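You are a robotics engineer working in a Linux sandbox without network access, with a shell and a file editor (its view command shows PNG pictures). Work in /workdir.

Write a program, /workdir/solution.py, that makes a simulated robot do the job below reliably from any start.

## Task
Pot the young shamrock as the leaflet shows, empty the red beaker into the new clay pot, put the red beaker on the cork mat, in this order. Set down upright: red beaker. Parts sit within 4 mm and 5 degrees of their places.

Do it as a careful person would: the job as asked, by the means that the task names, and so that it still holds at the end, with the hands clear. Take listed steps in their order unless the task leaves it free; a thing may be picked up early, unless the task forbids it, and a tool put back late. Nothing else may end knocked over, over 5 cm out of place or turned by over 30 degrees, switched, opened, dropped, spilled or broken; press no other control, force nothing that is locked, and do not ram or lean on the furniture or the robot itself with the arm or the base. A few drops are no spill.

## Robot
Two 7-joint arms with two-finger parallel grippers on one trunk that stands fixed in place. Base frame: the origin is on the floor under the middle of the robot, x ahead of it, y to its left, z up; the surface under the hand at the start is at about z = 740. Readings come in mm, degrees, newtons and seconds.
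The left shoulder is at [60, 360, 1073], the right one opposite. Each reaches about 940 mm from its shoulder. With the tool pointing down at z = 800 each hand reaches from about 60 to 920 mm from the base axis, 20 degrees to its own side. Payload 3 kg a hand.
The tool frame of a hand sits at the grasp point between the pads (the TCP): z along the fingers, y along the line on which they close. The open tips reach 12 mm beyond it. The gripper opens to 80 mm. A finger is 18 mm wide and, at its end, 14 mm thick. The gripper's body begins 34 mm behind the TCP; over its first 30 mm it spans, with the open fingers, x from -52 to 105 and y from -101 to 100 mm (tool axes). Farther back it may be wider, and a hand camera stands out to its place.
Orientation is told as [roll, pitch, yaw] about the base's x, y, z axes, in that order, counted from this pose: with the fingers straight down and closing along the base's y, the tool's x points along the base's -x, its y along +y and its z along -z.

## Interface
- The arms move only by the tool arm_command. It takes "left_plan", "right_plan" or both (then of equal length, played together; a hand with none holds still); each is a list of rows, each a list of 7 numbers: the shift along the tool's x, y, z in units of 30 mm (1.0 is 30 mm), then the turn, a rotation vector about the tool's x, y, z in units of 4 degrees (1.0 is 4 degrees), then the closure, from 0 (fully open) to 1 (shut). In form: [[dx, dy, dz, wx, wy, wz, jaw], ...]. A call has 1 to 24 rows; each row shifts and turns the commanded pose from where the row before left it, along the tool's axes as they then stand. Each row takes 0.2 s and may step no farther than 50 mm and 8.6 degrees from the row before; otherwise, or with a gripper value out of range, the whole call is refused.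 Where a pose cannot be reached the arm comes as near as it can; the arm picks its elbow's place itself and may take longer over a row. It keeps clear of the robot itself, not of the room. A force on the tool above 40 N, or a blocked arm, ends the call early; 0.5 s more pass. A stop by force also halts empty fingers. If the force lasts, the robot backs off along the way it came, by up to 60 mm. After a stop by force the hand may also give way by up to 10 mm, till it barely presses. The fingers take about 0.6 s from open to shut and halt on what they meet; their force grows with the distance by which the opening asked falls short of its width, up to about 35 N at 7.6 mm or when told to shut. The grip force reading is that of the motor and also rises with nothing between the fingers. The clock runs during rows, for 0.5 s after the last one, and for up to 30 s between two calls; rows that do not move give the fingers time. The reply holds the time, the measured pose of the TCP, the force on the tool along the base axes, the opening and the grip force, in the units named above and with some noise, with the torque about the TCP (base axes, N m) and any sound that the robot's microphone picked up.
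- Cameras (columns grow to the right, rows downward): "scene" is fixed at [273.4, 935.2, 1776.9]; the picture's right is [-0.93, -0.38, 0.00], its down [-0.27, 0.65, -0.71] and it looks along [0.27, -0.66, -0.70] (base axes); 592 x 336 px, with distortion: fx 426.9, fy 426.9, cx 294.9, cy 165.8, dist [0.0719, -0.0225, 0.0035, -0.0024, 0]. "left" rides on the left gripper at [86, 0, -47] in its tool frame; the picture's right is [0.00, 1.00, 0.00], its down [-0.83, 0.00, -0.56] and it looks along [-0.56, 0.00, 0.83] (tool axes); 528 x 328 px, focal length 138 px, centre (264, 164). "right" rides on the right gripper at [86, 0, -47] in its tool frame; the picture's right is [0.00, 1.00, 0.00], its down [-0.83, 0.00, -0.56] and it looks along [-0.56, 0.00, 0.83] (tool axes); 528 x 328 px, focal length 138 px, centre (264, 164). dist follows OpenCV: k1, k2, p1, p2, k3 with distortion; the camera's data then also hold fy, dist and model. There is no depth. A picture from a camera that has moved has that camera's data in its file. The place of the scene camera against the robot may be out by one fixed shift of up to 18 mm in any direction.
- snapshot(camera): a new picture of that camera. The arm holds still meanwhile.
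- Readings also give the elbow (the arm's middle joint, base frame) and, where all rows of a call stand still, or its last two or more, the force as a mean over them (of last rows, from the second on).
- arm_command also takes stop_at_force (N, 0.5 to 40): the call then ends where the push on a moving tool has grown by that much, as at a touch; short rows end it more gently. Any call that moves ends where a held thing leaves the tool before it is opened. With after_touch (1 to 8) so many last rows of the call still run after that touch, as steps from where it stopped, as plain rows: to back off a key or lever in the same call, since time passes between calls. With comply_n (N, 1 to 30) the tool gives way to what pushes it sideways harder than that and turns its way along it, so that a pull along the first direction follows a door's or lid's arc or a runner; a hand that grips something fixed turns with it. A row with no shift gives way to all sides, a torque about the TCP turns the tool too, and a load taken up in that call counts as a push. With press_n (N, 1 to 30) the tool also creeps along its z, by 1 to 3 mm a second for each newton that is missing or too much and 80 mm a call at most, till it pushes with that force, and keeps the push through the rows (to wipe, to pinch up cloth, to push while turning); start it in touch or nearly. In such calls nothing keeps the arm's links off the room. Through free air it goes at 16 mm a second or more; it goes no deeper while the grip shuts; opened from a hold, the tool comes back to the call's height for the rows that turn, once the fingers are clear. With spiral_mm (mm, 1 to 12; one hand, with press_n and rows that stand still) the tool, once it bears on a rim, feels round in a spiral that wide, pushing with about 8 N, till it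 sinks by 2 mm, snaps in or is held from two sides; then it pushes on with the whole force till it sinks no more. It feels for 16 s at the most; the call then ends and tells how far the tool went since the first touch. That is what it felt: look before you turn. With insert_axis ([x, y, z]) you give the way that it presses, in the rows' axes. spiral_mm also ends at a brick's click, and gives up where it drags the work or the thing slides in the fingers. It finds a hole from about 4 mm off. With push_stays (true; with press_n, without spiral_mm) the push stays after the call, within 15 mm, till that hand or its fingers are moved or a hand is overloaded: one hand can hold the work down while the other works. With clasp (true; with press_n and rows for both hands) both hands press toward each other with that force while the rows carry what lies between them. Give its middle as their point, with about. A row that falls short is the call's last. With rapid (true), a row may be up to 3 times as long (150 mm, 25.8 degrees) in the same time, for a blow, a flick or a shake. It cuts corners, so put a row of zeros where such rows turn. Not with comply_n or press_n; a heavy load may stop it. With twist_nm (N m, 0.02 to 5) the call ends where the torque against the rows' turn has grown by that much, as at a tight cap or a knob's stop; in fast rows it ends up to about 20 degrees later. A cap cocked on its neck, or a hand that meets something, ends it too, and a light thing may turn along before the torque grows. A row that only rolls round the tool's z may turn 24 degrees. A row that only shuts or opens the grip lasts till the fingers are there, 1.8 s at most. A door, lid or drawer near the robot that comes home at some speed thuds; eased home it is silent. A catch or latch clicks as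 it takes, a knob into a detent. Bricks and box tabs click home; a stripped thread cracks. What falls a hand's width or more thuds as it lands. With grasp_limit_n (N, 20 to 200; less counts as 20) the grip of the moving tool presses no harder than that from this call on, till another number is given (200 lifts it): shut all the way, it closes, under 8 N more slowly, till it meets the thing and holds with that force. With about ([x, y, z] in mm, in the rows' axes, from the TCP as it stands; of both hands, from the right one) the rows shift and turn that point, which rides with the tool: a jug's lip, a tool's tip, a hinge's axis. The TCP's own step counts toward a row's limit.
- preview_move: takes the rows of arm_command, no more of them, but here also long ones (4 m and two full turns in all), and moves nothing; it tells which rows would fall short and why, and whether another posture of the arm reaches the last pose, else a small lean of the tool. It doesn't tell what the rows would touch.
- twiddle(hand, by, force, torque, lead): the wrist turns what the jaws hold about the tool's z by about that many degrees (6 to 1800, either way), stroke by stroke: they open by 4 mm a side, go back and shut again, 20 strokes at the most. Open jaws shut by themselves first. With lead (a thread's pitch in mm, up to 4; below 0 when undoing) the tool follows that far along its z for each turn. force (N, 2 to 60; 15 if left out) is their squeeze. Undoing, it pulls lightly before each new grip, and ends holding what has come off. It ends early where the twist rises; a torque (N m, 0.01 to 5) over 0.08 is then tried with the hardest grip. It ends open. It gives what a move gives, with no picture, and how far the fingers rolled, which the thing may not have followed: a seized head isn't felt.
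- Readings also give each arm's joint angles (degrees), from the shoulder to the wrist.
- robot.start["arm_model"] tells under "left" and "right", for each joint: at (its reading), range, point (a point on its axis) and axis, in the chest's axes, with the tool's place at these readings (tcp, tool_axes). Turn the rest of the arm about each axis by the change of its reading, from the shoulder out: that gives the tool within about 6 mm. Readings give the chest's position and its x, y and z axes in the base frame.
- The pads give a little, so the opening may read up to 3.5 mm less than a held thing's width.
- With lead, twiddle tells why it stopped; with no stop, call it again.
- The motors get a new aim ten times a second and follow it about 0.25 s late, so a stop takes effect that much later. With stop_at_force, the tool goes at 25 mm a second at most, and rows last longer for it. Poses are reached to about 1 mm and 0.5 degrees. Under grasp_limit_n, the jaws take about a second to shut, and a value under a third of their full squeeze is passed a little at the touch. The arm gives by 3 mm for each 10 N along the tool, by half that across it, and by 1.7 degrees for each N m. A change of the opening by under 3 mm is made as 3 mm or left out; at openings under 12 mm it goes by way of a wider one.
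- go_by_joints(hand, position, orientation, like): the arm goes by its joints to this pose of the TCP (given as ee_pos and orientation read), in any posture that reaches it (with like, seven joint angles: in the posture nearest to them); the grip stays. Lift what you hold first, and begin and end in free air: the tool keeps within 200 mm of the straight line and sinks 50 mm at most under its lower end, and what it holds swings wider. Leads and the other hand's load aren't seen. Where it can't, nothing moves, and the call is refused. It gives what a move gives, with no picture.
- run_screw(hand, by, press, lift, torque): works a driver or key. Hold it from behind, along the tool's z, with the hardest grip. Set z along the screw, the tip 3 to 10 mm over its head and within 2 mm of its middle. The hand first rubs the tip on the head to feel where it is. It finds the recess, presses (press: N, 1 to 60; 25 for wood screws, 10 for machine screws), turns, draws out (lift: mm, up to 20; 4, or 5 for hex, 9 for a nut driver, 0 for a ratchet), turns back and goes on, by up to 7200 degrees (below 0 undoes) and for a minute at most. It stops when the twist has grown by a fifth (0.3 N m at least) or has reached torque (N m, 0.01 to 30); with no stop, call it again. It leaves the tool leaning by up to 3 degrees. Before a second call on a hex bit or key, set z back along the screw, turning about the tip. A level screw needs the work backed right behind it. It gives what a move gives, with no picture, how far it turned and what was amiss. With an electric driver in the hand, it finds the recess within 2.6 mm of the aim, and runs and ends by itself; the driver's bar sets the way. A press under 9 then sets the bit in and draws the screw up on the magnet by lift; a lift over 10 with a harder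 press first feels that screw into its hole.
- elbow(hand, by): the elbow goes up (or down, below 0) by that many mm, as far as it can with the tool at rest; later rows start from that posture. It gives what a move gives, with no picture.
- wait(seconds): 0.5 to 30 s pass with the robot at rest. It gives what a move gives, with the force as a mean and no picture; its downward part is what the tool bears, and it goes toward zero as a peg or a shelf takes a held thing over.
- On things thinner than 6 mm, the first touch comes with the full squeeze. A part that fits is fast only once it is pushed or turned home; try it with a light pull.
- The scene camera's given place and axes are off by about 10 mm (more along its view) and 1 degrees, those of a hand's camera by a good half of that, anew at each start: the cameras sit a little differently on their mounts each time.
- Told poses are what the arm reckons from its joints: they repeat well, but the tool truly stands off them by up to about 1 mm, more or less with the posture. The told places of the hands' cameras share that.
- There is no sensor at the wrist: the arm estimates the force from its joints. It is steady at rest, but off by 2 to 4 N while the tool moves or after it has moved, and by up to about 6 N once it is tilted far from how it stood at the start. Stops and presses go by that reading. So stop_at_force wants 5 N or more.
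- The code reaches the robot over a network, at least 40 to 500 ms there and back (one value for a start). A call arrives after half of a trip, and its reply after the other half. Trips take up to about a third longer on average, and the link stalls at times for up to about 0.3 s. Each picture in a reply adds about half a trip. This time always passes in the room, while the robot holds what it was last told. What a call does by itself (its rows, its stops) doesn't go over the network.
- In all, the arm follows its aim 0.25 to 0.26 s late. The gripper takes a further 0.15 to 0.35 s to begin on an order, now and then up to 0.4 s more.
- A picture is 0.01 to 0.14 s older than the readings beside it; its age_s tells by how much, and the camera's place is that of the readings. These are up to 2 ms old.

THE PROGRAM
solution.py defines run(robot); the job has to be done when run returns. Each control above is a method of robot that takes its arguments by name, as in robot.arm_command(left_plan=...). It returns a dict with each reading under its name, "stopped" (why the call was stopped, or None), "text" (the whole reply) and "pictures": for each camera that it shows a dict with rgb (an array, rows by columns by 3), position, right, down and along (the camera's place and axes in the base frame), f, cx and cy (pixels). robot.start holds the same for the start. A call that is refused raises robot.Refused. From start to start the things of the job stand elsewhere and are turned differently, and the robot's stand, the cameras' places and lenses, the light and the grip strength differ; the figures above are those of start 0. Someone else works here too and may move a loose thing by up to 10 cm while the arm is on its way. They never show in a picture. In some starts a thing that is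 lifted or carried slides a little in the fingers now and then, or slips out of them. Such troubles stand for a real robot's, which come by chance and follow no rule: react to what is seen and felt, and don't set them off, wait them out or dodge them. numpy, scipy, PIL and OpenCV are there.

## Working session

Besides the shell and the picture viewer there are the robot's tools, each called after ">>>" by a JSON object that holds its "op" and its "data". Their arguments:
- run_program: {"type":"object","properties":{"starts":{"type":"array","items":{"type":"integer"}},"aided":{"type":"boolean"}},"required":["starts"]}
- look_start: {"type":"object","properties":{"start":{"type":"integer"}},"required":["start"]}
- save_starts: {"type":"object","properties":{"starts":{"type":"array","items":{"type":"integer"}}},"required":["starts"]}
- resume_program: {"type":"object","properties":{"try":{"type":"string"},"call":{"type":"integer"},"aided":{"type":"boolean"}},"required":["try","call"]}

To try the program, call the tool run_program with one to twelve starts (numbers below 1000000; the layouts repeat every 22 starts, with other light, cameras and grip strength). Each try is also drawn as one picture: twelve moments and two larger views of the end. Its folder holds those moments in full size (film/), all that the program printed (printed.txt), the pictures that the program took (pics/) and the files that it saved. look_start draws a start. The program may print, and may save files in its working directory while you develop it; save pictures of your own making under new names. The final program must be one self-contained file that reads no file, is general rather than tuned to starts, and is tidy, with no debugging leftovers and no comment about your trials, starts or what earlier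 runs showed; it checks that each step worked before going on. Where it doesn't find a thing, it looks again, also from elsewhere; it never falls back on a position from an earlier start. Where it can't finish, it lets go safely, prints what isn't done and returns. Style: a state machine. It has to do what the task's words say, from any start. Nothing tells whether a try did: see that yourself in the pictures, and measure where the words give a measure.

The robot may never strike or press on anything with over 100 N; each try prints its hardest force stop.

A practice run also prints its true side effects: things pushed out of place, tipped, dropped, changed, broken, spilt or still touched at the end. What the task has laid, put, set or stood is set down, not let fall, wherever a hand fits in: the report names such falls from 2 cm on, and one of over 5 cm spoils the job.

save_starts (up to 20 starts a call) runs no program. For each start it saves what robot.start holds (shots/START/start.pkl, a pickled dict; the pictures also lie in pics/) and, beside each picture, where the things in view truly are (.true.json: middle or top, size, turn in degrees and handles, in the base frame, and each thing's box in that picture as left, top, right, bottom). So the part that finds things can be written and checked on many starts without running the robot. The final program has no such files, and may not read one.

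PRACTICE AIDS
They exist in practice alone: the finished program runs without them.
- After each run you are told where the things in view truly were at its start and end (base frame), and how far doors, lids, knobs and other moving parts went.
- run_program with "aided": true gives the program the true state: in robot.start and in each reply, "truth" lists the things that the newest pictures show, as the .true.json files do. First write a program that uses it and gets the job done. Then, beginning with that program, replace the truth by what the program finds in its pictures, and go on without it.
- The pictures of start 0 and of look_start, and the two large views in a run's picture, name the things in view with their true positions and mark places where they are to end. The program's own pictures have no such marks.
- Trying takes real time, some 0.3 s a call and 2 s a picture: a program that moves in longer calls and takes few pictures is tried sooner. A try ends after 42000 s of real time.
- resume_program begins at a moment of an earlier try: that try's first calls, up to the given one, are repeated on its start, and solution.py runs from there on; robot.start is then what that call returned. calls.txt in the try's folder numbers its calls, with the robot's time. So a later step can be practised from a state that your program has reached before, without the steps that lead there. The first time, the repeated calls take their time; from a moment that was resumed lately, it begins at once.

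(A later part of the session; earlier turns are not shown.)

```bash
cd /workdir; cat src/40_planner.py
```

```text
# ------------------------------------------------------------------------------------------------------- grips

# A way to take a thing: the tool's pose in the thing's frame, and how much it is disliked.
Grip = namedtuple("Grip", "tool cost")

# How a thing is handled: its grips, the jaws' opening before the grip, on the thing and by stages after it, the
# squeeze, how far above its seat it may be let go where the hand fits no deeper, and its play in the tool's axes.
# The beaker may cling to one pad, so the jaws close in on it again to nudge it off.
Handling = namedtuple("Handling", "grips gap widths release squeeze drop play")

# The hand does not reach the pot's floor. A disc that falls flat may skid far aside, so it is let go tipped.
TIPPED = 9.0

# How far things move along their x while they are let go: away from a hand at the rim, or toward a low edge.
DRIFTS = {"saucer": -0.7, "pot": -0.5, "drainage disc": -0.3, "coir disc": 1.7}


def wall_grips(point, azimuth, lean, depth, sways=(0,)):
    """One finger on each side of a wall that faces an azimuth; the fingers lean inward and may sway along it."""
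    return [Grip(backed(frame(point, leaning(azimuth + 180, lean) @ turning(UP * side) @ turning((0, sway, 0))),
                        abs(sway) / 7 - depth), abs(sway) / 20) for side in (90, -90) for sway in sways]


def disc_grips(height):
    """The more the hand leans in the pot, the farther the disc has to fall; the last leans only serve to fetch it."""
    return [Grip(backed(frame(UP * (height - 4 + max(0, lean - 12) / 7), leaning(0, TIPPED + lean, camera_up)), 10),
                 abs(lean) / 5) for lean in (0, 7, -7, 14, -14, 19, 25, 31) for camera_up in (False, True)]


def tuft_grip(azimuth, radius, aside, height, skew, lean, cost):
    """A pinch on one tuft of leaves: the root ball is too soft to be gripped."""
    place = radius * heading(azimuth) + aside * heading(azimuth + 90) + UP * height
    return Grip(frame(place, leaning(azimuth + 180 + skew, lean)), cost)


def edge_grip(y, azimuth, lean, cost):
    """A pinch across the lying label, with the fingertips almost on the ground."""
    axes = leaning(azimuth, lean, True)
    height = 0.7 - (corners(fingers(0)[0]) @ axes[2]).min()
    return Grip(inverse(LYING["label"]) @ frame((0, y, height), axes), cost)


HANDLING = {
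    "stand": Handling([grip for azimuth, radius in ((0, 77.7), (90, 77.7), (180, 77.7), (270, 93.6)) for grip in
                       wall_grips(RECESS + radius * heading(azimuth) + UP * 21, azimuth, 0, 0, (0, 20, -20))],
                      68, (17, 56), (66,), 200, 0, (6, 1, 4, 3, 6, 2)),
    "saucer": Handling(wall_grips((68.7, 0, 26.4), 0, 27, 2), 22, (2.5, 9), (18,), 200, 20, (6, 0.7, 4, 5, 8, 2)),
    "pot": Handling(wall_grips((67.5, 0, 86), 0, 7, 5), 34, (4.5, 12), (24,), 200, 0, (6, 1, 4, 8, 8, 2)),
    "drainage disc": Handling(disc_grips(12), 78, (51, 58), (57, 62), 20, 36, (3, 1, 3, 0, 0, 0)),
    "coir disc": Handling(disc_grips(13), 78, (51, 58), (57, 62), 20, 24, (3, 1, 3, 0, 0, 0)),
    "shamrock": Handling([tuft_grip(17, 13, -1.5, 104, -11, 22, 0), tuft_grip(17, 13, -1.5, 104, -11, 29, 0.3),
                          tuft_grip(165, 12, 2, 110, -4, 23, 2), tuft_grip(165, 12, 2, 110, -4, 29, 2.3),
                          tuft_grip(235, 13.5, 0, 105, -13, 13, 6), tuft_grip(306, 14, -6, 107, -13, 15, 10),
                          tuft_grip(306, 14, -6, 107, -13, 24, 12), tuft_grip(91, 8, 0, 109, -18, 15, 16)],
                         80, (28, 41), (44, 80), 20, 0, (4, 4, 1, 3, 3, 0)),
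    "label": Handling([Grip(frame(UP * height, leaning(90, lean)), cost)
                       for lean, height, cost in ((20, 38, 0), (28, 38, 1), (35, 38, 2), (13, 42, 1.5), (7, 47, 3),
                                                  (19, 48, 3), (28, 48, 3), (-19, 48, 3), (-28, 48, 3))],
                      72, (52, 57), (68,), 200, 0, (3, 0.5, 3, 0.5, 6, 1)),
    "beaker": Handling([Grip(backed(frame(UP * 70, leaning(0, 89.5, True)), 2), 0)],
                       80, (49, 58), (80, 62, 80, 62, 80), 200, 0, (6, 0.5, 2, 1, 8, 1)),
}
DISCS = ("drainage disc", "coir disc")
ROUND = ("saucer", "pot", *DISCS, "beaker")

# A shamrock whose axis is less than steep is taken by its uppermost leaves, only to be stood up again. Its x axis is
# then taken to be level, and the jaws squeeze it some way toward its foot.
RIGHTING = HANDLING["shamrock"]._replace(widths=(22, 76), grips=[
    Grip(upright(yaw=roll) @ frame((0, -19, 81), leaning(84, lean, camera_up)), abs(lean - 40) / 12 + abs(roll) / 8)
    for roll in (0, 30, -30) for lean in range(30, 121, 15) for camera_up in (False, True)])
STEEP, SQUEEZED = 0.75, 15.0

# Only the first grip on a fallen label can stand it in its block; the others serve to lay it elsewhere.
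RAISING = HANDLING["label"]._replace(gap=64, widths=(40, 57), grips=[edge_grip(18, -90, 50, 0)] + [
    edge_grip(0, azimuth, lean, abs(lean) / 15) for azimuth in range(0, 360, 90) for lean in (0, -20, 20, 35, 48)])

# The pour: at each tilt of the beaker, how far its lip is from the pot's axis and above the pot's foot, and where it
# is in its sweep along the rim. Soil heaps up steeply, so the lip goes to and fro while most of it flows; the last
# crumbs lock together and only slide off a very steep wall.
POUR = np.array([(0, 104, 250, 1), (30, 94, 226, 1), (60, 76, 168, 1), (80, 64, 122, 1), (100, 62, 95, 1),
                 (115, 63.5, 101, 1), (117.5, 64.5, 102, 0), (120, 65, 104, 1), (122.5, 65.5, 106, 0),
                 (125, 66.5, 109, 1), (127.5, 67.5, 112, 0), (140, 72, 125, 0), (152, 72, 141, 0)])
LEAD_IN = (0, 0.5, 1, 1.5, 2, 3)
LEG = 6
STAGES = np.transpose([np.interp([*LEAD_IN, *4 + np.arange(8 * LEG + 1) / LEG], range(len(POUR)), column)
                       for column in POUR.T])
LIP = np.array([29.0, 0.0, 140.0])

# One heap would reach the rim, so the soil goes to two places. The stages at which the lip is midway in its sweep,
# and at which half of the soil is out.
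MIDWAY, HALF = len(LEAD_IN) + 3 * LEG // 2, len(LEAD_IN) + 3 * LEG

# The ways to pour: where the lip ends, seen from the shamrock, on which side the hand is, and how wide the sweep is.
# The best come first: a narrow sweep makes a high heap, and the last crumbs glance off leaves that reach far out.
POURS = sorted(product(range(0, 360, 10), (90, -90, 60, -60), (65, 48, 30)),
               key=lambda pour: FOLIAGE[pour[0] // 10] - pour[2] / 2)

# The tilts of the pot while discs are shaken out of it, and how far its foot is from where they come to lie.
DUMP = ((0, 0), (25, 50), (50, 90), (75, 120), (85, 130), (100, 160), (100, 210))


def toppled(name, world):
    return name in LYING and world[name][2, 2] < 0.9999


def handling_of(name, world):
    if name == "shamrock" and world[name][2, 2] < STEEP:
        return RIGHTING
    return RAISING if name == "label" and toppled(name, world) else HANDLING[name]


def spins(pose, step=15):
    return np.array([pose @ upright(yaw=yaw) for yaw in range(0, 360, step)])


def aspects(name, world):
    """The poses that a thing may be said to have: a round one has many, and the faces of a fallen label are alike."""
    if name in ROUND:
        return spins(world[name], 6 if name in DISCS else 15)
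    return spins(world[name], 180 if handling_of(name, world) is RAISING else 360)


def placings(name, pose):
    """The goals of setting a thing down. A goal is a sequence of the thing's poses."""
    return (spins(pose) if name in ROUND + ("shamrock",) else pose[None])[:, None]


def seatings(name, pose):
    """The goals of bringing a thing to its seat."""
    tip = frame((-DRIFTS.get(name, 0.0), 0, 0), turning((0, TIPPED * (name in DISCS), 0)))
    return placings(name, pose) @ tip


def nudgings(name, disc, seat):
    """The goals of pushing a disc in the pot to its seat with the label's stem, which gets deeper than a finger."""
    goals = []
    for skew, lean, face in product((0, 15, -15, 30, -30), (28, 24, 32), (0, 180)):
        line = upright(*place_of(disc), bearing(place_of(seat - disc)) - 90 + skew)
        way = place_of(inverse(line) @ seat)[1]
        # The stem's face meets the disc's upper edge 5 mm above the stem's end.
        touch = frame((0, -SHAPES[name].radius, SHAPES[name].height), turning((-lean, 0, 0))) @ frame((0, -2, -5))
        goals.append([line @ shifted(touch, (0, y, 0)) @ upright(yaw=face) for y in (-1.0, way)])
    return np.array(goals)


def pourings(world, earlier=None):
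    """The goals of pouring, well away from an earlier one."""
    def stage(side, sweep, tilt, radius, height, share):
        # The beaker is skewed so that the hand stays off the leaves, and rolled so that the hand need not go so far.
        sense = np.sign(side)
        lip = upright(yaw=sense * sweep * share) @ upright(-radius, 0, height, -9 * sense)
        roll = side + (85 * sense - side) * share * sweep / 100
        return lip @ frame(axes=turning((0, tilt, 0))) @ upright(*-LIP, roll)

    swings = {kind: np.array([stage(*kind, *row) for row in STAGES]) for kind in {pour[1:] for pour in POURS}}
    middle = place_of(world["pot"]) + place_of(world["shamrock"] - world["pot"]) * (0.5, 0.5, 0)
    goals = np.array([upright(*middle, yaw_of(world["shamrock"]) + end + 180) @ swings[side, sweep]
                      for end, side, sweep in POURS])
    if earlier is None:
        return goals
    return goals[np.linalg.norm(apply((goals - earlier)[:, MIDWAY], LIP[None])[:, 0], axis=1) > 72]


# ---------------------------------------------------------------------------------------------------- planning

STANDOFF = 45.0

Transfer = namedtuple("Transfer", "cost arm name start grip joints goals")
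Delivery = namedtuple("Delivery", "path goal")


def densified(poses, step=25.0, turn=10.0):
    dense = [poses[0]]
    for first, second in zip(poses, poses[1:]):
        count = int(max(np.divide(apart(first, second), (step, turn)))) + 1
        dense += [blend(first, second, share / count) for share in range(1, count + 1)]
    return np.array(dense)


def aloft(tool):
    """A tool pose, raised until the hand passes over everything on the table."""
    return shifted(tool, UP * max(0.0, TABLE + 350 - 100 * tool[2, 2] ** 2 - tool[2, 3]))


def assess(arm, tools, riders, world, margin):
    """The cost of each sequence of tool poses, infinite if it is out of reach or too tight, and its first posture."""
    count, length = tools.shape[:2]
    costs, joints, gaps = np.full(count, np.inf), np.zeros((count, 7)), np.zeros(count)
    near = np.linalg.norm(place_of(backed(tools, HAND)) - arm.chain.shoulder, axis=-1).max(axis=1) < REACH
    gaps[near] = [world.clearance(sequence, riders).min() for sequence in tools[near]]
    free = gaps >= margin * arm.caution
    if free.any():
        postures, strain = arm.chain.solve(tools[free].reshape(-1, 4, 4), arm.caution)
        strain[arm.chain.clearance(postures, world) < 6 * arm.caution] = np.inf
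        costs[free] = strain.reshape(-1, length).max(axis=1) + 20 / (gaps[free] + 5)
        joints[free] = postures[::length]
    return costs, joints


def passable(arm, joints, tools, world):
    """The last posture on a way through tool poses; None if the arm cannot follow it or would touch something."""
    postures, strain = arm.chain.trace(joints, densified(tools), arm.caution)
    free = np.isfinite(strain) and arm.chain.clearance(postures, world).min() > 5 * arm.caution - 1
    return postures[-1] if free else None


def assess_picks(arm, name, starts, grip, world):
    tools = starts @ grip
    before = backed(tools, STANDOFF)
    keys = np.stack([tools, before, shifted(before, UP * 60), np.array([aloft(tool) for tool in before])], axis=1)
    return assess(arm, keys, gripper_points(handling_of(name, world).gap), world.without(name), 2.0)


def assess_goals(arm, name, goals, grip, world):
    """The cost and first posture of each goal, and the goals raised to where the hand fits.

    Goals of several poses come in the order of their merit.
    """
    handling, world = HANDLING[name], world.without(name)
    riders = gripper_points(handling.release[-1])
    if goals.shape[1] > 1:
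        riders = np.vstack([gripper_points(handling.widths[1]), apply(inverse(grip), SHAPES[name].skin)])
        costs, joints = assess(arm, goals[:, ::3] @ grip, riders, world.without(*DISCS), 1.0)
        for k in np.flatnonzero(np.isfinite(costs)):
            costs[k] += np.inf if passable(arm, joints[k], goals[k] @ grip, world) is None else 0.0
        return costs + np.linspace(0, 15, len(goals)), joints, goals
    goals, tight = goals.copy(), np.ones(len(goals), bool)
    # A thing that has slid upward in the jaws may have to drop that much farther.
    slide = max(0.0, min(each.tool[2, 3] for each in handling.grips) - grip[2, 3])
    for _ in range(int(handling.drop + slide) // 2):
        tools = goals[tight, 0] @ grip
        tight[tight] = (world.clearance(tools, riders, 3.0) < 1.5) | (backed(tools, HAND)[:, 2, 3] < TABLE + WRIST)
        if not tight.any():
            break
        goals[tight, 0, 2, 3] += 2
    tools = goals[:, 0] @ grip
    return (*assess(arm, np.stack([tools, backed(tools, STANDOFF)], axis=1), riders, world, 1.5), goals)


def carry_path(name, start, end, turn, nod, grip, world):
    """Poses of a thing from start to end: it turns about the vertical, nods on the way and passes low over others."""
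    turned = frame(place_of(start), turning(UP * turn) @ start[:3, :3])
    turns = abs(turn) / 10, nod / 4, apart(turned, end)[1] / 20
    count = int(max(np.linalg.norm(place_of(end - start)[:2]) / 25, *turns)) + 2
    shares = np.linspace(0, 1, count)[:, None]
    track = np.array([blend(turned, end, share) for share in shares])
    nods = np.minimum(1.0, 2 * np.sin(np.pi * shares)) * (0, nod, 0)
    track[:, :3, :3] = turning((shares - 1) * turn * UP) @ track[:, :3, :3] @ turning(nods)
    riders = np.vstack([SHAPES[name].skin, apply(grip, gripper_points(HANDLING[name].widths[1]))])
    track[1:-1, 2, 3] = min(start[2, 3], end[2, 3])
    tight = np.ones(count, bool)
    while tight.any():
        tight[tight] = world.clearance(track[tight], riders) < 22
        track[tight, 2, 3] += 8
    heights = maximum_filter1d(track[:, 2, 3], 5)
    track[:, 2, 3] = np.minimum(np.maximum.accumulate(heights), np.maximum.accumulate(heights[::-1])[::-1])
    return track


def deliver(arm, joints, name, start, goal, grip, world):
    """The way on which an arm takes a held thing from its pose to just above a goal; None if there is none."""
    world = world.without(name)
    turn = wrapped(yaw_of(goal[0]) - yaw_of(start))
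    turns = [turn, turn - 360 * np.sign(turn)][:1 + (abs(turn) > 90)]
    # A level hand gets from pointing left to pointing right only by nodding, which the deep beaker allows.
    for nod, turn in product((0, 60) if name == "beaker" else (0,), turns):
        path = carry_path(name, start, goal[0], turn, nod, grip, world)
        if passable(arm, joints, np.concatenate([[start], path, goal]) @ grip, world) is not None:
            return Delivery(path, goal)
    return None


def posture_change(first, second):
    return np.abs(first - second) @ (0.3, 0.3, 1.0, 0.3, 1.5, 0.5, 0.5)


def plan_delivery(arm, name, start, goals, world):
    """The best way to one of the goals for the thing that an arm holds."""
    grip = inverse(start) @ arm.pose
    costs, joints, goals = assess_goals(arm, name, goals, grip, world)
    costs += posture_change(joints, arm.joints) + np.linalg.norm(place_of(goals[:, 0] - start), axis=1) / 100
    ways = (deliver(arm, arm.joints, name, start, goals[k], grip, world)
            for k in np.argsort(costs)[:40] if np.isfinite(costs[k]))
    return next(filter(None, ways), None)


def plan_transfer(arms, name, goals, world):
    """The best arm and grip to take a thing to one of the goals; None if there is none."""
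    starts, options = aspects(name, world), []
    for arm, grip in product(arms, handling_of(name, world).grips):
        pick_costs, picks = assess_picks(arm, name, starts, grip.tool, world)
        if np.isfinite(pick_costs).any():
            goal_costs, places, raised_goals = assess_goals(arm, name, goals, grip.tool, world)
            costs = grip.cost + pick_costs[:, None] + goal_costs + posture_change(picks[:, None], places)
            options += [(Transfer(costs[i, j], arm, name, starts[i], grip.tool, picks[i], goals), raised_goals[j])
                        for i, j in zip(*np.nonzero(np.isfinite(costs)))]
    for transfer, goal in sorted(options, key=lambda option: option[0].cost)[:50]:
        arm, tool = transfer.arm, transfer.start @ transfer.grip
        before = backed(tool, STANDOFF)
        if (passable(arm, transfer.joints, [tool, before, aloft(before)], world.without(name)) is not None
                and deliver(arm, transfer.joints, name, transfer.start, goal, transfer.grip, world)):
            return transfer
    return None


def free_spots(name, world, ground):
    """Places on the known ground where a thing can be put aside, and the room round it there."""
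    spots = raised(grid_of(TABLE_REGION, 20.0), TABLE).reshape(-1, 3)
    spots = spots[[cv2.pointPolygonTest(ground, tuple(spot[:2]), True) > 0.7 * SHAPES[name].radius for spot in spots]]
    room = np.min([world.without(name).distance(spots + UP * z, 180.0, table=False) for z in (3, 80)], axis=0)
    room -= SHAPES[name].radius
    return spots[room > 14], room[room > 14]


def spread_spots(arms, name, world, ground, central):
    """A few free spots, well apart: the roomy and near ones first, and if asked those that both arms reach."""
    spots, room = free_spots(name, world, ground)
    reaches = [np.linalg.norm((spots - arm.chain.shoulder)[:, :2], axis=1) for arm in arms]
    reach = np.max(reaches, axis=0) if central else np.min(reaches, axis=0) + 30
    # The shamrock only hangs by its leaves, so its way is kept short.
    ways = np.linalg.norm(spots - place_of(world[name]), axis=1) / (60 if name == "shamrock" else 300)
    costs = np.maximum(reach, 730) / 30 + 100 / room + ways
    for _ in range(8):
        if np.isfinite(costs).any():
            spot = spots[costs.argmin()]
            costs[np.linalg.norm(spots - spot, axis=1) < 55] = np.inf
            yield spot


def free_placings(arms, name, world, ground, either_way=False):
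    """The goals of setting a thing down on any of a few free spots; the label stands only in its block."""
    if name == "label":
        return spins(shifted(world["block"], UP * LABEL_RISE), 180 if either_way else 360)[:, None]
    spots = spread_spots(arms, name, world, ground, False)
    return np.reshape([spins(frame(spot)) for spot in spots], (-1, 1, 4, 4))


def pickable(arms, name, world):
    return any(np.isfinite(assess_picks(arm, name, aspects(name, world), grip.tool, world)[0]).any()
               for arm, grip in product(arms, handling_of(name, world).grips))


def plan_detour(arms, name, goals, world, ground, other, limit):
    """Put the thing itself, or another one that is in its way, aside, so that the transfer costs less than a limit.

    A toppled thing is laid down again, where a better grip gets at it.
    """
    if not pickable(arms, other, world):
        return None
    rest = LYING[name] if other == name and handling_of(name, world) is not HANDLING[name] else frame()
    for spot in spread_spots(arms, other, world, ground, other == name):
        options = []
        for yaw in range(0, 360, 60) if other == name and name not in ROUND else [0]:
            aside = upright(*spot, yaw) @ rest
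            second = plan_transfer(arms, name, goals, world.moved(other, aside))
            if second and second.cost < limit:
                any_turn = other in ROUND or other != name
                options.append((second.cost, placings(other, aside) if any_turn else aside[None, None]))
        for _, asides in sorted(options, key=lambda option: option[0]):
            first = plan_transfer(arms, other, asides, world)
            if first:
                return first
    return None


def plan_clearing(arms, name, goals, world, ground, loose):
    """Where no single detour helps, put the loose thing that is nearest to the thing or its goal farther away."""
    def nearness(place):
        return min(np.linalg.norm((place - place_of(pose))[:2]) for pose in (world[name], goals[0, -1]))

    for other in sorted(set(loose) - {name}, key=lambda other: nearness(place_of(world[other]))):
        for spot in spread_spots(arms, other, world, ground, False):
            if nearness(spot) > max(220.0, nearness(place_of(world[other])) + 50):
                transfer = plan_transfer(arms, other, placings(other, frame(spot)), world)
                if transfer:
                    return transfer
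    return None


def plan_step(arms, name, goals, world, ground, loose):
    """The next transfer toward taking a thing to a goal; it may put a loose thing, or this one, aside first."""
    direct = plan_transfer(arms, name, goals, world)
    if direct and direct.cost < 15:
        return direct
    limit = direct.cost - 6 if direct else np.inf
    for other in loose:
        freed = other != name and plan_transfer(arms, name, goals, world.without(other))
        detour = freed and freed.cost < limit and plan_detour(arms, name, goals, world, ground, other, limit)
        if detour:
            return detour
    transfer = name in loose and plan_detour(arms, name, goals, world, ground, name, limit) or direct
    hopeful = not transfer and (name in loose or plan_transfer(arms, name, goals, world.without(*loose)))
    return plan_clearing(arms, name, goals, world, ground, loose) if hopeful else transfer


def assembled(world, stand):
    return World({**world, "stand": stand, **{name: stand @ seat for name, seat in SEATS.items()}})


def workable(arms, world, stand):
    """Whether, with the stand in this pose, a disc can be nudged any way, the label put in and the soil poured."""
    def easy(name, goals, world):
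        transfer = plan_transfer(arms, name, goals, world)
        return transfer and transfer.cost < 16

    done = assembled(world, stand).without("beaker").moved("label", world["label"])
    disc, grip = done["drainage disc"], HANDLING["beaker"].grips[0].tool
    return (easy("label", (stand @ SEATS["label"])[None, None], done)
            and all(easy("label", nudgings("drainage disc", shifted(disc, 4 * heading(azimuth)), disc),
                         done.without("shamrock")) for azimuth in range(0, 360, 90))
            and any(np.isfinite(assess_goals(arm, "beaker", pourings(done), grip, assembled(done, stand))[0]).any()
                    for arm in arms))


def plan_stand(arms, world, ground):
    """The smallest move of the stand that makes it workable; None if there is none."""
    def effort(stand):
        distance, turn = apart(stand, world["stand"])
        reach = min(np.linalg.norm(place_of(stand) - arm.chain.shoulder) for arm in arms)
        return distance / 44 + turn / 26 + 3 * (distance > 45 or turn > 27) + reach / 200

    stands = [shifted(world["stand"], distance * heading(azimuth)) @ upright(yaw=turn)
              for distance in (0, 30, 44, 70, 100, 140) for azimuth in range(0, 360 if distance else 1, 30)
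              for turn in (0, 13, -13, 26, -26, 50, -50, 90, -90, 135, -135, 180)]
    skin = SHAPES["stand"].skin
    for stand in sorted(stands, key=effort) if pickable(arms, "stand", world) else ():
        if (min(cv2.pointPolygonTest(ground, tuple(p[:2]), True) for p in apply(stand, skin[::7])) > -15
                and world.without("stand").clearance(stand[None], skin, table=False)[0] > 10
                and workable(arms, world, stand)):
            transfer = plan_transfer(arms, "stand", stand[None, None], world)
            if transfer:
                return transfer
    return None


def plan_dump(arms, world, ground):
    """The transfer that lays the pot over on a free spot, with the hand on top, and draws it from under the discs."""
    def stage(tilt, shift):
        axes = turning((0, -tilt, 0))
        return frame((shift, 0, 8 - (SHAPES["pot"].skin @ axes[2]).min()), axes)

    swing = np.array([stage(*row) for row in DUMP])
    goals = [pose @ swing for spot in spread_spots(arms, "pot", world, ground, False) for pose in spins(frame(spot))]
    return goals and plan_transfer(arms, "pot", np.array(goals), world)


def plan_pose(arm, tools, opening, world):
    """The easiest of some poses for an empty hand, and its posture; None if none will do."""
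    costs, joints = assess(arm, tools[:, None], gripper_points(opening), world, 12.0)
    best = np.argmin(costs + posture_change(joints, arm.joints))
    return (tools[best], joints[best]) if np.isfinite(costs[best]) else None


def plan_peek(arm, name, start, target, side, world):
    """The way to a pose from which the camera of a loaded hand sees the target past one side of the load."""
    grip = inverse(start) @ arm.pose
    goals = []
    for axes in (spins(start) @ grip)[:, :3, :3]:
        eye = target - 380 * unit(axes @ (GAZE + (0, 0.9 * side, 0)) - 0.3 * UP)
        goals.append([frame(eye - axes @ LENS, axes) @ inverse(grip)])
    return plan_delivery(arm, name, start, np.array(goals), world)
```

```bash
cd /workdir; sed -n 305,335p src/50_job.py; grep -n "" runs/183_start2028/printed.txt | sed -n 1,400p | grep -n -i -E "shamrock" | head -40 | cut -c1-260; cat debug_tail.py | head -120
```

```text
        self.jolted |= dropped and self.miss() < 2 * SHAPES["pot"].radius
        self.doubted.add(self.name)
        return self.locate

    def review(self):
        """Make sure that the pour has left the shamrock in its place; with soil round it, it cannot be moved again."""
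        if not (self.examine("shamrock", "stand")
                and apart(self.world["shamrock"], self.world["stand"] @ SEATS["shamrock"])[0] < TOLERANCE):
            self.flaws.append("shamrock: seems to be off its place after the pour")

    # What the states share: goals

    def seat(self):
        """The place of the thing of the present step; a part of the stack also keeps near to the one below it."""
        step = self.todo[0]
        if step not in SEATS:
            return shifted(self.world["mat"], UP * SHAPES["mat"].height)
        seat = self.world["stand"] @ SEATS[step]
        below = seat if step in ("saucer", "label") else self.world[STEPS[STEPS.index(step) - 1]]
        return shifted(seat, place_of(below - seat) * (1, 1, 0) / 3)

    def stack(self):
        """The stand and the parts that it bears, from the bottom up."""
        return ["stand"] + [part for part, seat in SEATS.items()
                            if part in self.world and apart(self.world[part], self.world["stand"] @ seat)[0] < NEARLY]

    def workable(self):
        return workable(self.arms, self.world, self.world["stand"])

    def miss(self):
        """How far the thing of the present step is from its place."""
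1:1:Stopped: too many tries at the shamrock
2:2:shamrock: not done


import pickle as _pk, traceback as _tb, time as _time
def tilt_of(pose): return np.degrees(np.arccos(np.clip(pose[2, 2], -1.0, 1.0)))
_NAMES={'wooden pot stand':'stand','yellow name label':'label','glazed saucer':'saucer','new clay pot':'pot','drainage disc':'drainage disc','coir disc':'coir disc','young shamrock':'shamrock','red beaker':'beaker','cork mat':'mat','little label block':'block','leaflet':'leaflet'}
class _Spy:
    def __init__(s,r):
        s.r=r; s.start=r.start; s.Refused=r.Refused; s.T={}; s.U={}; s.t=0; s.job=None; s.f=open('log.txt','w'); s.n=0; s.views=0; s.take(r.start,'start',{})
    def log(s,*a): print('%5.1f #%d'%(s.t,s.n),*a,file=s.f,flush=True)
    def take(s,rep,what,kw):
        s.t=rep.get('time_s',s.t); j=s.job
        if rep.get('stopped'): s.log('   STOP',what,str(rep['stopped'])[:90])
        txt=rep.get('text','')
        for line in txt.split('\n'):
            if any(w in line.lower() for w in ('sound','heard','short','spiral','felt')): s.log('   TEXT',line[:5],line[line.find('can:')+4:][:110] if 'can:' in line else line[:160],np.round(rep.get(j.arm.side+'_joint angles',0)) if j and j.arm else '')
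        s.raw=rep.get('truth') or getattr(s,'raw',[])
        for t in rep.get('truth') or []:
            k=_NAMES.get(t['name'])
            if 'tuft' in t['name']: s.U[t['name'][:3]]=t
            if not k or 'centre' not in t: continue
            o=s.T.get(k); s.T[k]=t
            if o and j and not (j.name==k and j.arm and j.arm.closure==1):
                d=np.subtract(t['centre'],o['centre'])
                if np.linalg.norm(d[:2])>2.5: s.log('   MOVED',k,o['centre'],d,'yaw',t['yaw']-o['yaw'],'tilt',t['tilt'],what,'tcp',np.round(place_of(j.arm.pose)-o['centre']) if j.arm else '', '->',np.round(np.subtract(rep.get(j.arm.side+'_ee_pos',(0,0,0)),o['centre'])) if j.arm else '')
    def __getattr__(s,n):
        f=getattr(s.r,n)
        def g(**k):
            s.n+=1
            try: rep=f(**k)
            except s.Refused as e: s.log('   REFUSED',n,str(e)[:150]); raise
            s.take(rep,n,k); return rep
        return g
    def err(s,k,P):
        t=s.T.get(k)
        if not t or P is None: return '?'
        h={'shamrock':23,'leaflet':0}.get(k,SHAPES[k].height/2); d=apply(P,UP[None]*h)[0]-t['centre']
        per={'stand':360,'mat':90,'label':360,'shamrock':360}.get(k)
        return 'e(%.1f,%.1f,%.1f'%tuple(d)+(' y%.0f'%((yaw_of(P)-t['yaw']+per/2)%per-per/2) if per else '')+(' t%.0f/%d'%(tilt_of(P),t['tilt']) if t['tilt'] or tilt_of(P)>.5 else '')+')'
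    def miss(s,k):
        if k not in s.T or 'stand' not in s.T: return ''
        b=s.T['mat' if k=='beaker' else 'stand']; t=s.T[k]; P=upright(*b['centre'][:2],740,b['yaw'])@SEATS.get(k,np.eye(4))
        return 'TRUEMISS (%.1f,%.1f) z%d tilt%d'%(*((t['centre']-place_of(P))@P[:3,:3])[:2],t['foot_top_z'][0],t['tilt'])
def run(robot):
    S=_Spy(robot); job=S.job=Job(S); G=globals(); last={}
    def wrapf(n):
        f=G[n]
        def g(*a,**k):
            r=f(*a,**k); last[n]=r; return r
        G[n]=g
    for n in ('fit','fit_foliage','search','measure','fit_holes','fit_brim','fit_fallen','fit_toppled','fit_label'): wrapf(n)
    def F(k,w='measure'):
        r=last.get('fit',{}).get(k) if w=='fit' else last.get(w); return 's%.2f/%d %s'%(r.support,r.count,S.err(k,r.pose)) if r else ''
    def wrap(n,after):
        f=getattr(job,n)
        def g(*a,**k):
            t0=_time.process_time(); r=f(*a,**k); m=after(r,*a)
            if m is not None: S.log(n,m,'(%.0fs cpu)'%(_time.process_time()-t0) if n=='choose' else '')
            return r
        g.__name__=n; setattr(job,n,g)
    def looked(v,arm):
        S.views+=1
        if SAVE: _pk.dump(dict(rgb=v.rgb.astype(np.uint8),told=v.told,f=v.focal,c=v.centre,tool=v.tool,opening=v.opening,joints=arm.joints,load=dict(v.load),mount=v.camera.mount,white=v.camera.white,side=arm.side,world=dict(job.world),truth=dict(S.T),raw=S.raw),open('v%03d.pkl'%S.views,'wb'))
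    wrap('look',looked)
    nm=lambda r:getattr(r,'__name__',r)
    wrap('survey',lambda r:' '.join(k[:4]+S.err(k,p) for k,p in job.world.items() if k!='leaflet')+' mounts %s'%[np.round(place_of(c.mount),1).tolist() for c in job.cameras.values()])
    wrap('choose',lambda r:'== %s: PRESS'%job.todo[0] if nm(r)=='press' else '== NO TRANSFER' if not job.transfer else r and '== %s: %s %s grip%d cost%.0f %s'%(job.todo[0],job.name,job.arm.side,[np.allclose(g.tool,job.transfer.grip) for g in handling_of(job.name,job.world).grips].index(True)+100*toppled(job.name,job.world),job.transfer.cost,'' if job.asides is None else 'ASIDE %s'%np.round(place_of(job.asides[0,0]))))
    wrap('dump',lambda r:'DUMPED -> %s %s'%(nm(r),[(S.T[k]['centre'],S.T[k]['tilt']) for k in DISCS]+[np.round(place_of(job.delivery.goal[0]))]))
    wrap('inspect',lambda r,k,*a:'v%d INSPECT %s %s %s'%(S.views,k,bool(r),F(k,{'shamrock':'fit_toppled','label':'fit_label'}.get(k,'fit_fallen'))))
    for n in ('approach','carry','divert','pour','recover'): wrap(n,lambda r:'-> '+nm(r) if nm(r) in('recover','divert','choose') else None)
    def slid():
        t=S.T.get(job.name); n=inverse(job.transfer.grip); h={'shamrock':23}.get(job.name,SHAPES[job.name].height/2)
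        return np.round(apply(inverse(job.arm.pose),np.array([t['centre']]))[0]-apply(n,UP[None]*h)[0],1) if t else ''
    wrap('grasp',lambda r:'open %.1f -> %s intool %s'%(job.arm.opening,nm(r),slid()))
    wrap('set_down',lambda r:'-> %s goal z%.0f %s'%(nm(r),job.delivery.goal[0,2,3],S.miss(job.name)))
    jd=job.judge
    def judge():
        k=job.todo[0]
        if k!='soil' and job.miss()<20:
            B=job.world['stand']; S.log('SEEN',k,'%.1f'%job.miss(),'seen (%.1f,%.1f)'%tuple((place_of(job.world[k]-B@SEATS[k])@B[:3,:3])[:2]) if k in SEATS else '',S.miss(k),'yaw %.0f'%yaw_of(B))
        return jd()
    job.judge=judge
    wrap('confirm',lambda r,k,v:'v%d %s %s %s'%(S.views,k,r,F(k))) 
    wrap('weigh_up',lambda r,v:'v%d %s o%.1f prior%s %s'%(S.views,r,v.opening,S.err(job.name,v.load[job.name]),F(job.name,'fit_brim' if job.name=='beaker' else 'measure')))
    wrap('examine',lambda r,k,*a:'v%d %s %s '%(S.views,k,bool(r))+('%.2f %s'%(last['fit_foliage'].support,S.err(k,last['fit_foliage'].pose)) if k=='shamrock' and 'fit_foliage' in last else F(k)))
    wrap('find',lambda r,k,*a:None if r and job.ground is None else 'v%d %s %s %.2f %s'%(S.views,k,r,last.get('search',(0,0))[1],F(k,'fit_holes' if k[0]=='d' else 'fit')))
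    wrap('seek',lambda r,k:'v%d %s %s %s'%(S.views,k,bool(r),S.err(k,job.world.get(k))))
    wrap('watch',lambda r,v:'v%d doubted %s'%(S.views,job.doubted) if job.doubted else None)
    ffs=job.feel_for_slot
    def feel(tool):
        n=S.n; r=ffs(tool); S.log('DABS',(S.n-n+1)//3,None if r is None else np.round(place_of(r-tool)@job.delivery.goal[0,:3,:3],1)[:2],'tilt',S.T['label']['tilt']); return r
    job.feel_for_slot=feel
    wrap('travel',lambda r,*a:None if r else 'FAILED')
    pour=job.pour
    def poured():
        G_=pourings(job.world); k_=np.abs(G_-job.delivery.goal)[:,:,:2].sum(axis=(1,2,3)).argmin(); R=apply(job.delivery.goal[-1],ring(29,140)); az=bearing(R[R[:,2].argmin()]-place_of(job.world['pot'])); S.log('POUR',POURS[k_],'az %.0f plant-rel %.0f'%(az,(az-S.T['shamrock']['yaw'])%360),S.err('pot',job.world['pot']),S.err('beaker',job.arm.pose@job.held),S.miss('shamrock')); r=pour(); S.log('POURED',S.miss('shamrock'),S.miss('coir disc'),S.miss('pot')); return r
    job.pour=poured
    nud=job.nudge
    def nudged():
        k=job.todo[0]; a=S.miss(k); g=job.delivery.goal; w=job.miss(); r=nud(); S.log('NUDGE',k,a,'>',S.miss(k),'way %.1f az %.0f'%(w+1,bearing(place_of(g[1]-g[0]))-S.T['stand']['yaw']),nm(r),S.miss('pot')); return r
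    job.nudge=nudged
    rel=job.release
    def release():
        k=job.name
        if not job.holding() or not job.delivery: return rel()
        cen=lambda:np.array(S.T[k]['centre'],float)
        g=place_of(job.delivery.goal[0])+UP*{'shamrock':23}.get(k,SHAPES[k].height/2); a=cen(); t=S.T[k]['tilt']; o=job.arm.opening; P=job.arm.pose; rel(); b=cen()
        y=unit((job.delivery.goal[0] if k in DISCS else P)[:3,1]*(1,1,0))*(-1 if k in DISCS else 1); ax=np.column_stack([np.cross(UP,y),y,UP])
        S.log('REL',k[:4],'g%d'%[np.allclose(x.tool,job.transfer.grip) for x in HANDLING[k].grips+RIGHTING.grips+RAISING.grips].index(True),'o%.1f t%d'%(o,t),*np.round((a-g)@ax,1),'>',*np.round((b-g)@ax,1))
    job.release=release
    HOOK(job,S)
    try: job.run()
    except Exception: S.log(_tb.format_exc()); print(_tb.format_exc()[-300:])
    if not job.todo and AFTER:
        pot=place_of(job.world['pot'])
        for d in ((0,0,290),(-110,-90,250),(-110,90,250)): job.look_from(pot+d,pot+UP*40)
        job.park(job.arm)
    S.log('END todo',job.todo,job.flaws,' '.join(k[:4]+' '+S.miss(k)[9:] for k in list(SEATS)+['beaker']))
SAVE=AFTER=True
def HOOK(job,S): pass
```

```bash
cd /workdir; grep -n "def measure" -A45 src/30_eyes.py; grep -n "def fit_leaves" -A25 src/30_eyes.py; grep -n "def fit(" -A75 src/30_eyes.py
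```

```text
428:def measure(name, view, world, freedom=NUDGED, about=None):
429-    """The pose of a thing near the place where it is thought to be."""
430-    if name == "drainage disc" and name not in view.load:
431-        holes = view.shown(apply(world[name], ring(18, SHAPES[name].height, FEW + 4)), world.without(name))
432-        return fit_holes([view], [(-30, 30)] * 2, world[name])._replace(count=len(holes))
433-    # The camera's own height is a little uncertain, so a thing may seem to float; its size tells how far it is.
434-    floating, best = np.maximum(freedom, (0, 0, 3, 0, 0, 0)), None
435-    for reaches in [NEAR] if freedom is NUDGED else [NEAR, FAR, WIDE]:
436-        if not best or best.support < 0.8:
437-            result = fit([view], world, {name: floating}, reaches, about=about)[name]
438-            best = result if not best or result.support > best.support + 0.03 else best
439-    return best._replace(pose=shifted(best.pose, UP * (world[name] - best.pose)[2, 3] * (not freedom[2])))
440-
441-
420:def fit_leaves(view, world):
421-    """How much green there is where the shamrock's leaves are thought to be."""
422-    pose = world["shamrock"]
423-    heart = view.shown(apply(pose, np.vstack([ring(30, 90, 30), ring(20, 105, 30)])), world.without("shamrock"))
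424-    green = cv2.dilate(view.likeness("leaves"), np.ones((5, 5)))
425-    return Fit(pose, view.sample(green, heart).sum() / max(len(heart), 1), len(heart))
426-
427-
428-def measure(name, view, world, freedom=NUDGED, about=None):
429-    """The pose of a thing near the place where it is thought to be."""
430-    if name == "drainage disc" and name not in view.load:
431-        holes = view.shown(apply(world[name], ring(18, SHAPES[name].height, FEW + 4)), world.without(name))
432-        return fit_holes([view], [(-30, 30)] * 2, world[name])._replace(count=len(holes))
433-    # The camera's own height is a little uncertain, so a thing may seem to float; its size tells how far it is.
434-    floating, best = np.maximum(freedom, (0, 0, 3, 0, 0, 0)), None
435-    for reaches in [NEAR] if freedom is NUDGED else [NEAR, FAR, WIDE]:
436-        if not best or best.support < 0.8:
437-            result = fit([view], world, {name: floating}, reaches, about=about)[name]
438-            best = result if not best or result.support > best.support + 0.03 else best
439-    return best._replace(pose=shifted(best.pose, UP * (world[name] - best.pose)[2, 3] * (not freedom[2])))
440-
441-
252:def fit(views, world, freedom, reaches=NEAR, cameras=(), about=None):
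253-    """Fit the outlines of some things, and the mounts of some cameras, to the edges in the views.
254-
255-    The freedom of each thing is told along and about its own axes, or those of the frame given as about.
256-    """
257-    starts = {**{name: world[name] for name in freedom}, **{camera: camera.mount for camera in cameras}}
258-    spreads = {**freedom, **dict.fromkeys(cameras, MOUNTED)}
259-    unknowns = [(key, axis) for key in starts for axis in np.flatnonzero(spreads[key])]
260-    values = np.zeros(len(unknowns))
261-
262-    def pose_at(key, values):
263-        change = np.zeros(6)
264-        for (owner, axis), value in zip(unknowns, values):
265-            if owner == key:
266-                change[axis] = value * spreads[key][axis]
267-        pivot = starts[key] if about is None else about
268-        return pivot @ frame(change[:3], turning(change[3:])) @ inverse(pivot) @ starts[key]
269-
270-    def misses(group, values):
271-        view, name, points, targets, normals = group
272-        mount = pose_at(view.camera, values) if view.camera in cameras else None
273-        return np.sum((view.project(apply(pose_at(name, values), points), mount) - targets) * normals, axis=1)
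274-
275-    for reach in reaches:
276-        groups, counts = [], dict.fromkeys(freedom, 0)
277-        for view, name in product(views, freedom):
278-            points, pixels, normals = view.outline(name, pose_at(name, values), world)
279-            # From very near, a millimetre is more than a pixel and counts as the unit of error.
280-            zoom = np.maximum(1.0, view.focal / np.linalg.norm(apply(pose_at(name, values), points) - view.eye, axis=1))
281-            offsets, found = view.edges(name, pixels, normals, reach * (np.median(zoom) if len(zoom) else 1.0))
282-            counts[name] += len(points)
283-            targets = pixels + offsets[:, None] * normals
284-            groups.append((view, name, points[found], targets[found], (normals / zoom[:, None])[found]))
285-        errors = np.concatenate([misses(group, values) for group in groups])
286-        slopes = np.column_stack([np.concatenate([
287-            (misses(group, values + 0.01 * nudge) - misses(group, values)) / 0.01
288-            if key in (group[1], group[0].camera) else np.zeros(len(group[2])) for group in groups])
289-            for (key, _), nudge in zip(unknowns, np.eye(len(unknowns)))])
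290-        step = np.zeros(len(unknowns))
291-        for scale in reach * np.array([1.0, 0.5, 0.3, 0.2, 0.2]):
292-            weighted = slopes.T / (1 + ((errors + slopes @ step) / scale) ** 2)
293-            step = -np.linalg.solve(weighted @ slopes + PRIOR * np.eye(len(step)), weighted @ errors + PRIOR * values)
294-        values += step
295-        for camera in cameras:
296-            camera.mount = pose_at(camera, values)
297-    close = dict.fromkeys(freedom, 0)
298-    for group in groups:
299-        close[group[1]] += int(np.sum(np.abs(misses(group, values)) < 0.9))
300-    return {name: Fit(pose_at(name, values), close[name] / max(counts[name], 1), counts[name]) for name in freedom}
301-
302-
303-def darkness(views, world, points):
304-    """How dark some points look in red, against the table, in the views that show them; 0 if none does."""
305-    levels = np.concatenate([view.sample(view.rgb[..., 0], view.shown(points, world)) / view.camera.white[0]
306-                             for view in views])
307-    return 1 - np.median(levels) if len(levels) else 0.0
308-
309-
310-def fit_holes(views, region, ground):
311-    """The drainage disc's pose in a region of a plane, from its seven holes: its colour is too like the table's."""
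312-    grid, patch = grid_of(region, 1.0), raised(grid_of([(-19, 20)] * 2, 1.0), 0)
313-    fits = []
314-    for view in views:
315-        pixels = view.project(apply(ground, raised(grid, SHAPES["drainage disc"].height))).astype(np.float32)
316-        plan = np.log(cv2.remap(view.rgb[..., 1], pixels, None, cv2.INTER_LINEAR) + 5)
317-        spread = np.sqrt(np.abs(cv2.blur(plan ** 2, (39, 39)) - cv2.blur(plan, (39, 39)) ** 2) + 1e-4)
318-        for yaw in range(0, 60, 6):
319-            holes = np.exp(-np.sum((patch[..., None, :] - apply(upright(yaw=yaw), HOLES)) ** 2, axis=-1) / 7).sum(-1)
320-            match = cv2.filter2D(plan, -1, (holes.mean() - holes) / (holes.std() * holes.size)) / spread
321-            place = np.average(grid.reshape(-1, 2), axis=0, weights=np.exp(40 * (match - match.max())).ravel())
322-            fits.append(Fit(ground @ upright(*place), float(match.max()), match.size))
323-    return max(fits, key=lambda each: each.support)
324-
325-
326-def fit_fallen(name, views, world, place):
327-    """The pose of a round thing that stands level near a place on the table, leans on something or lies on its side."""
```

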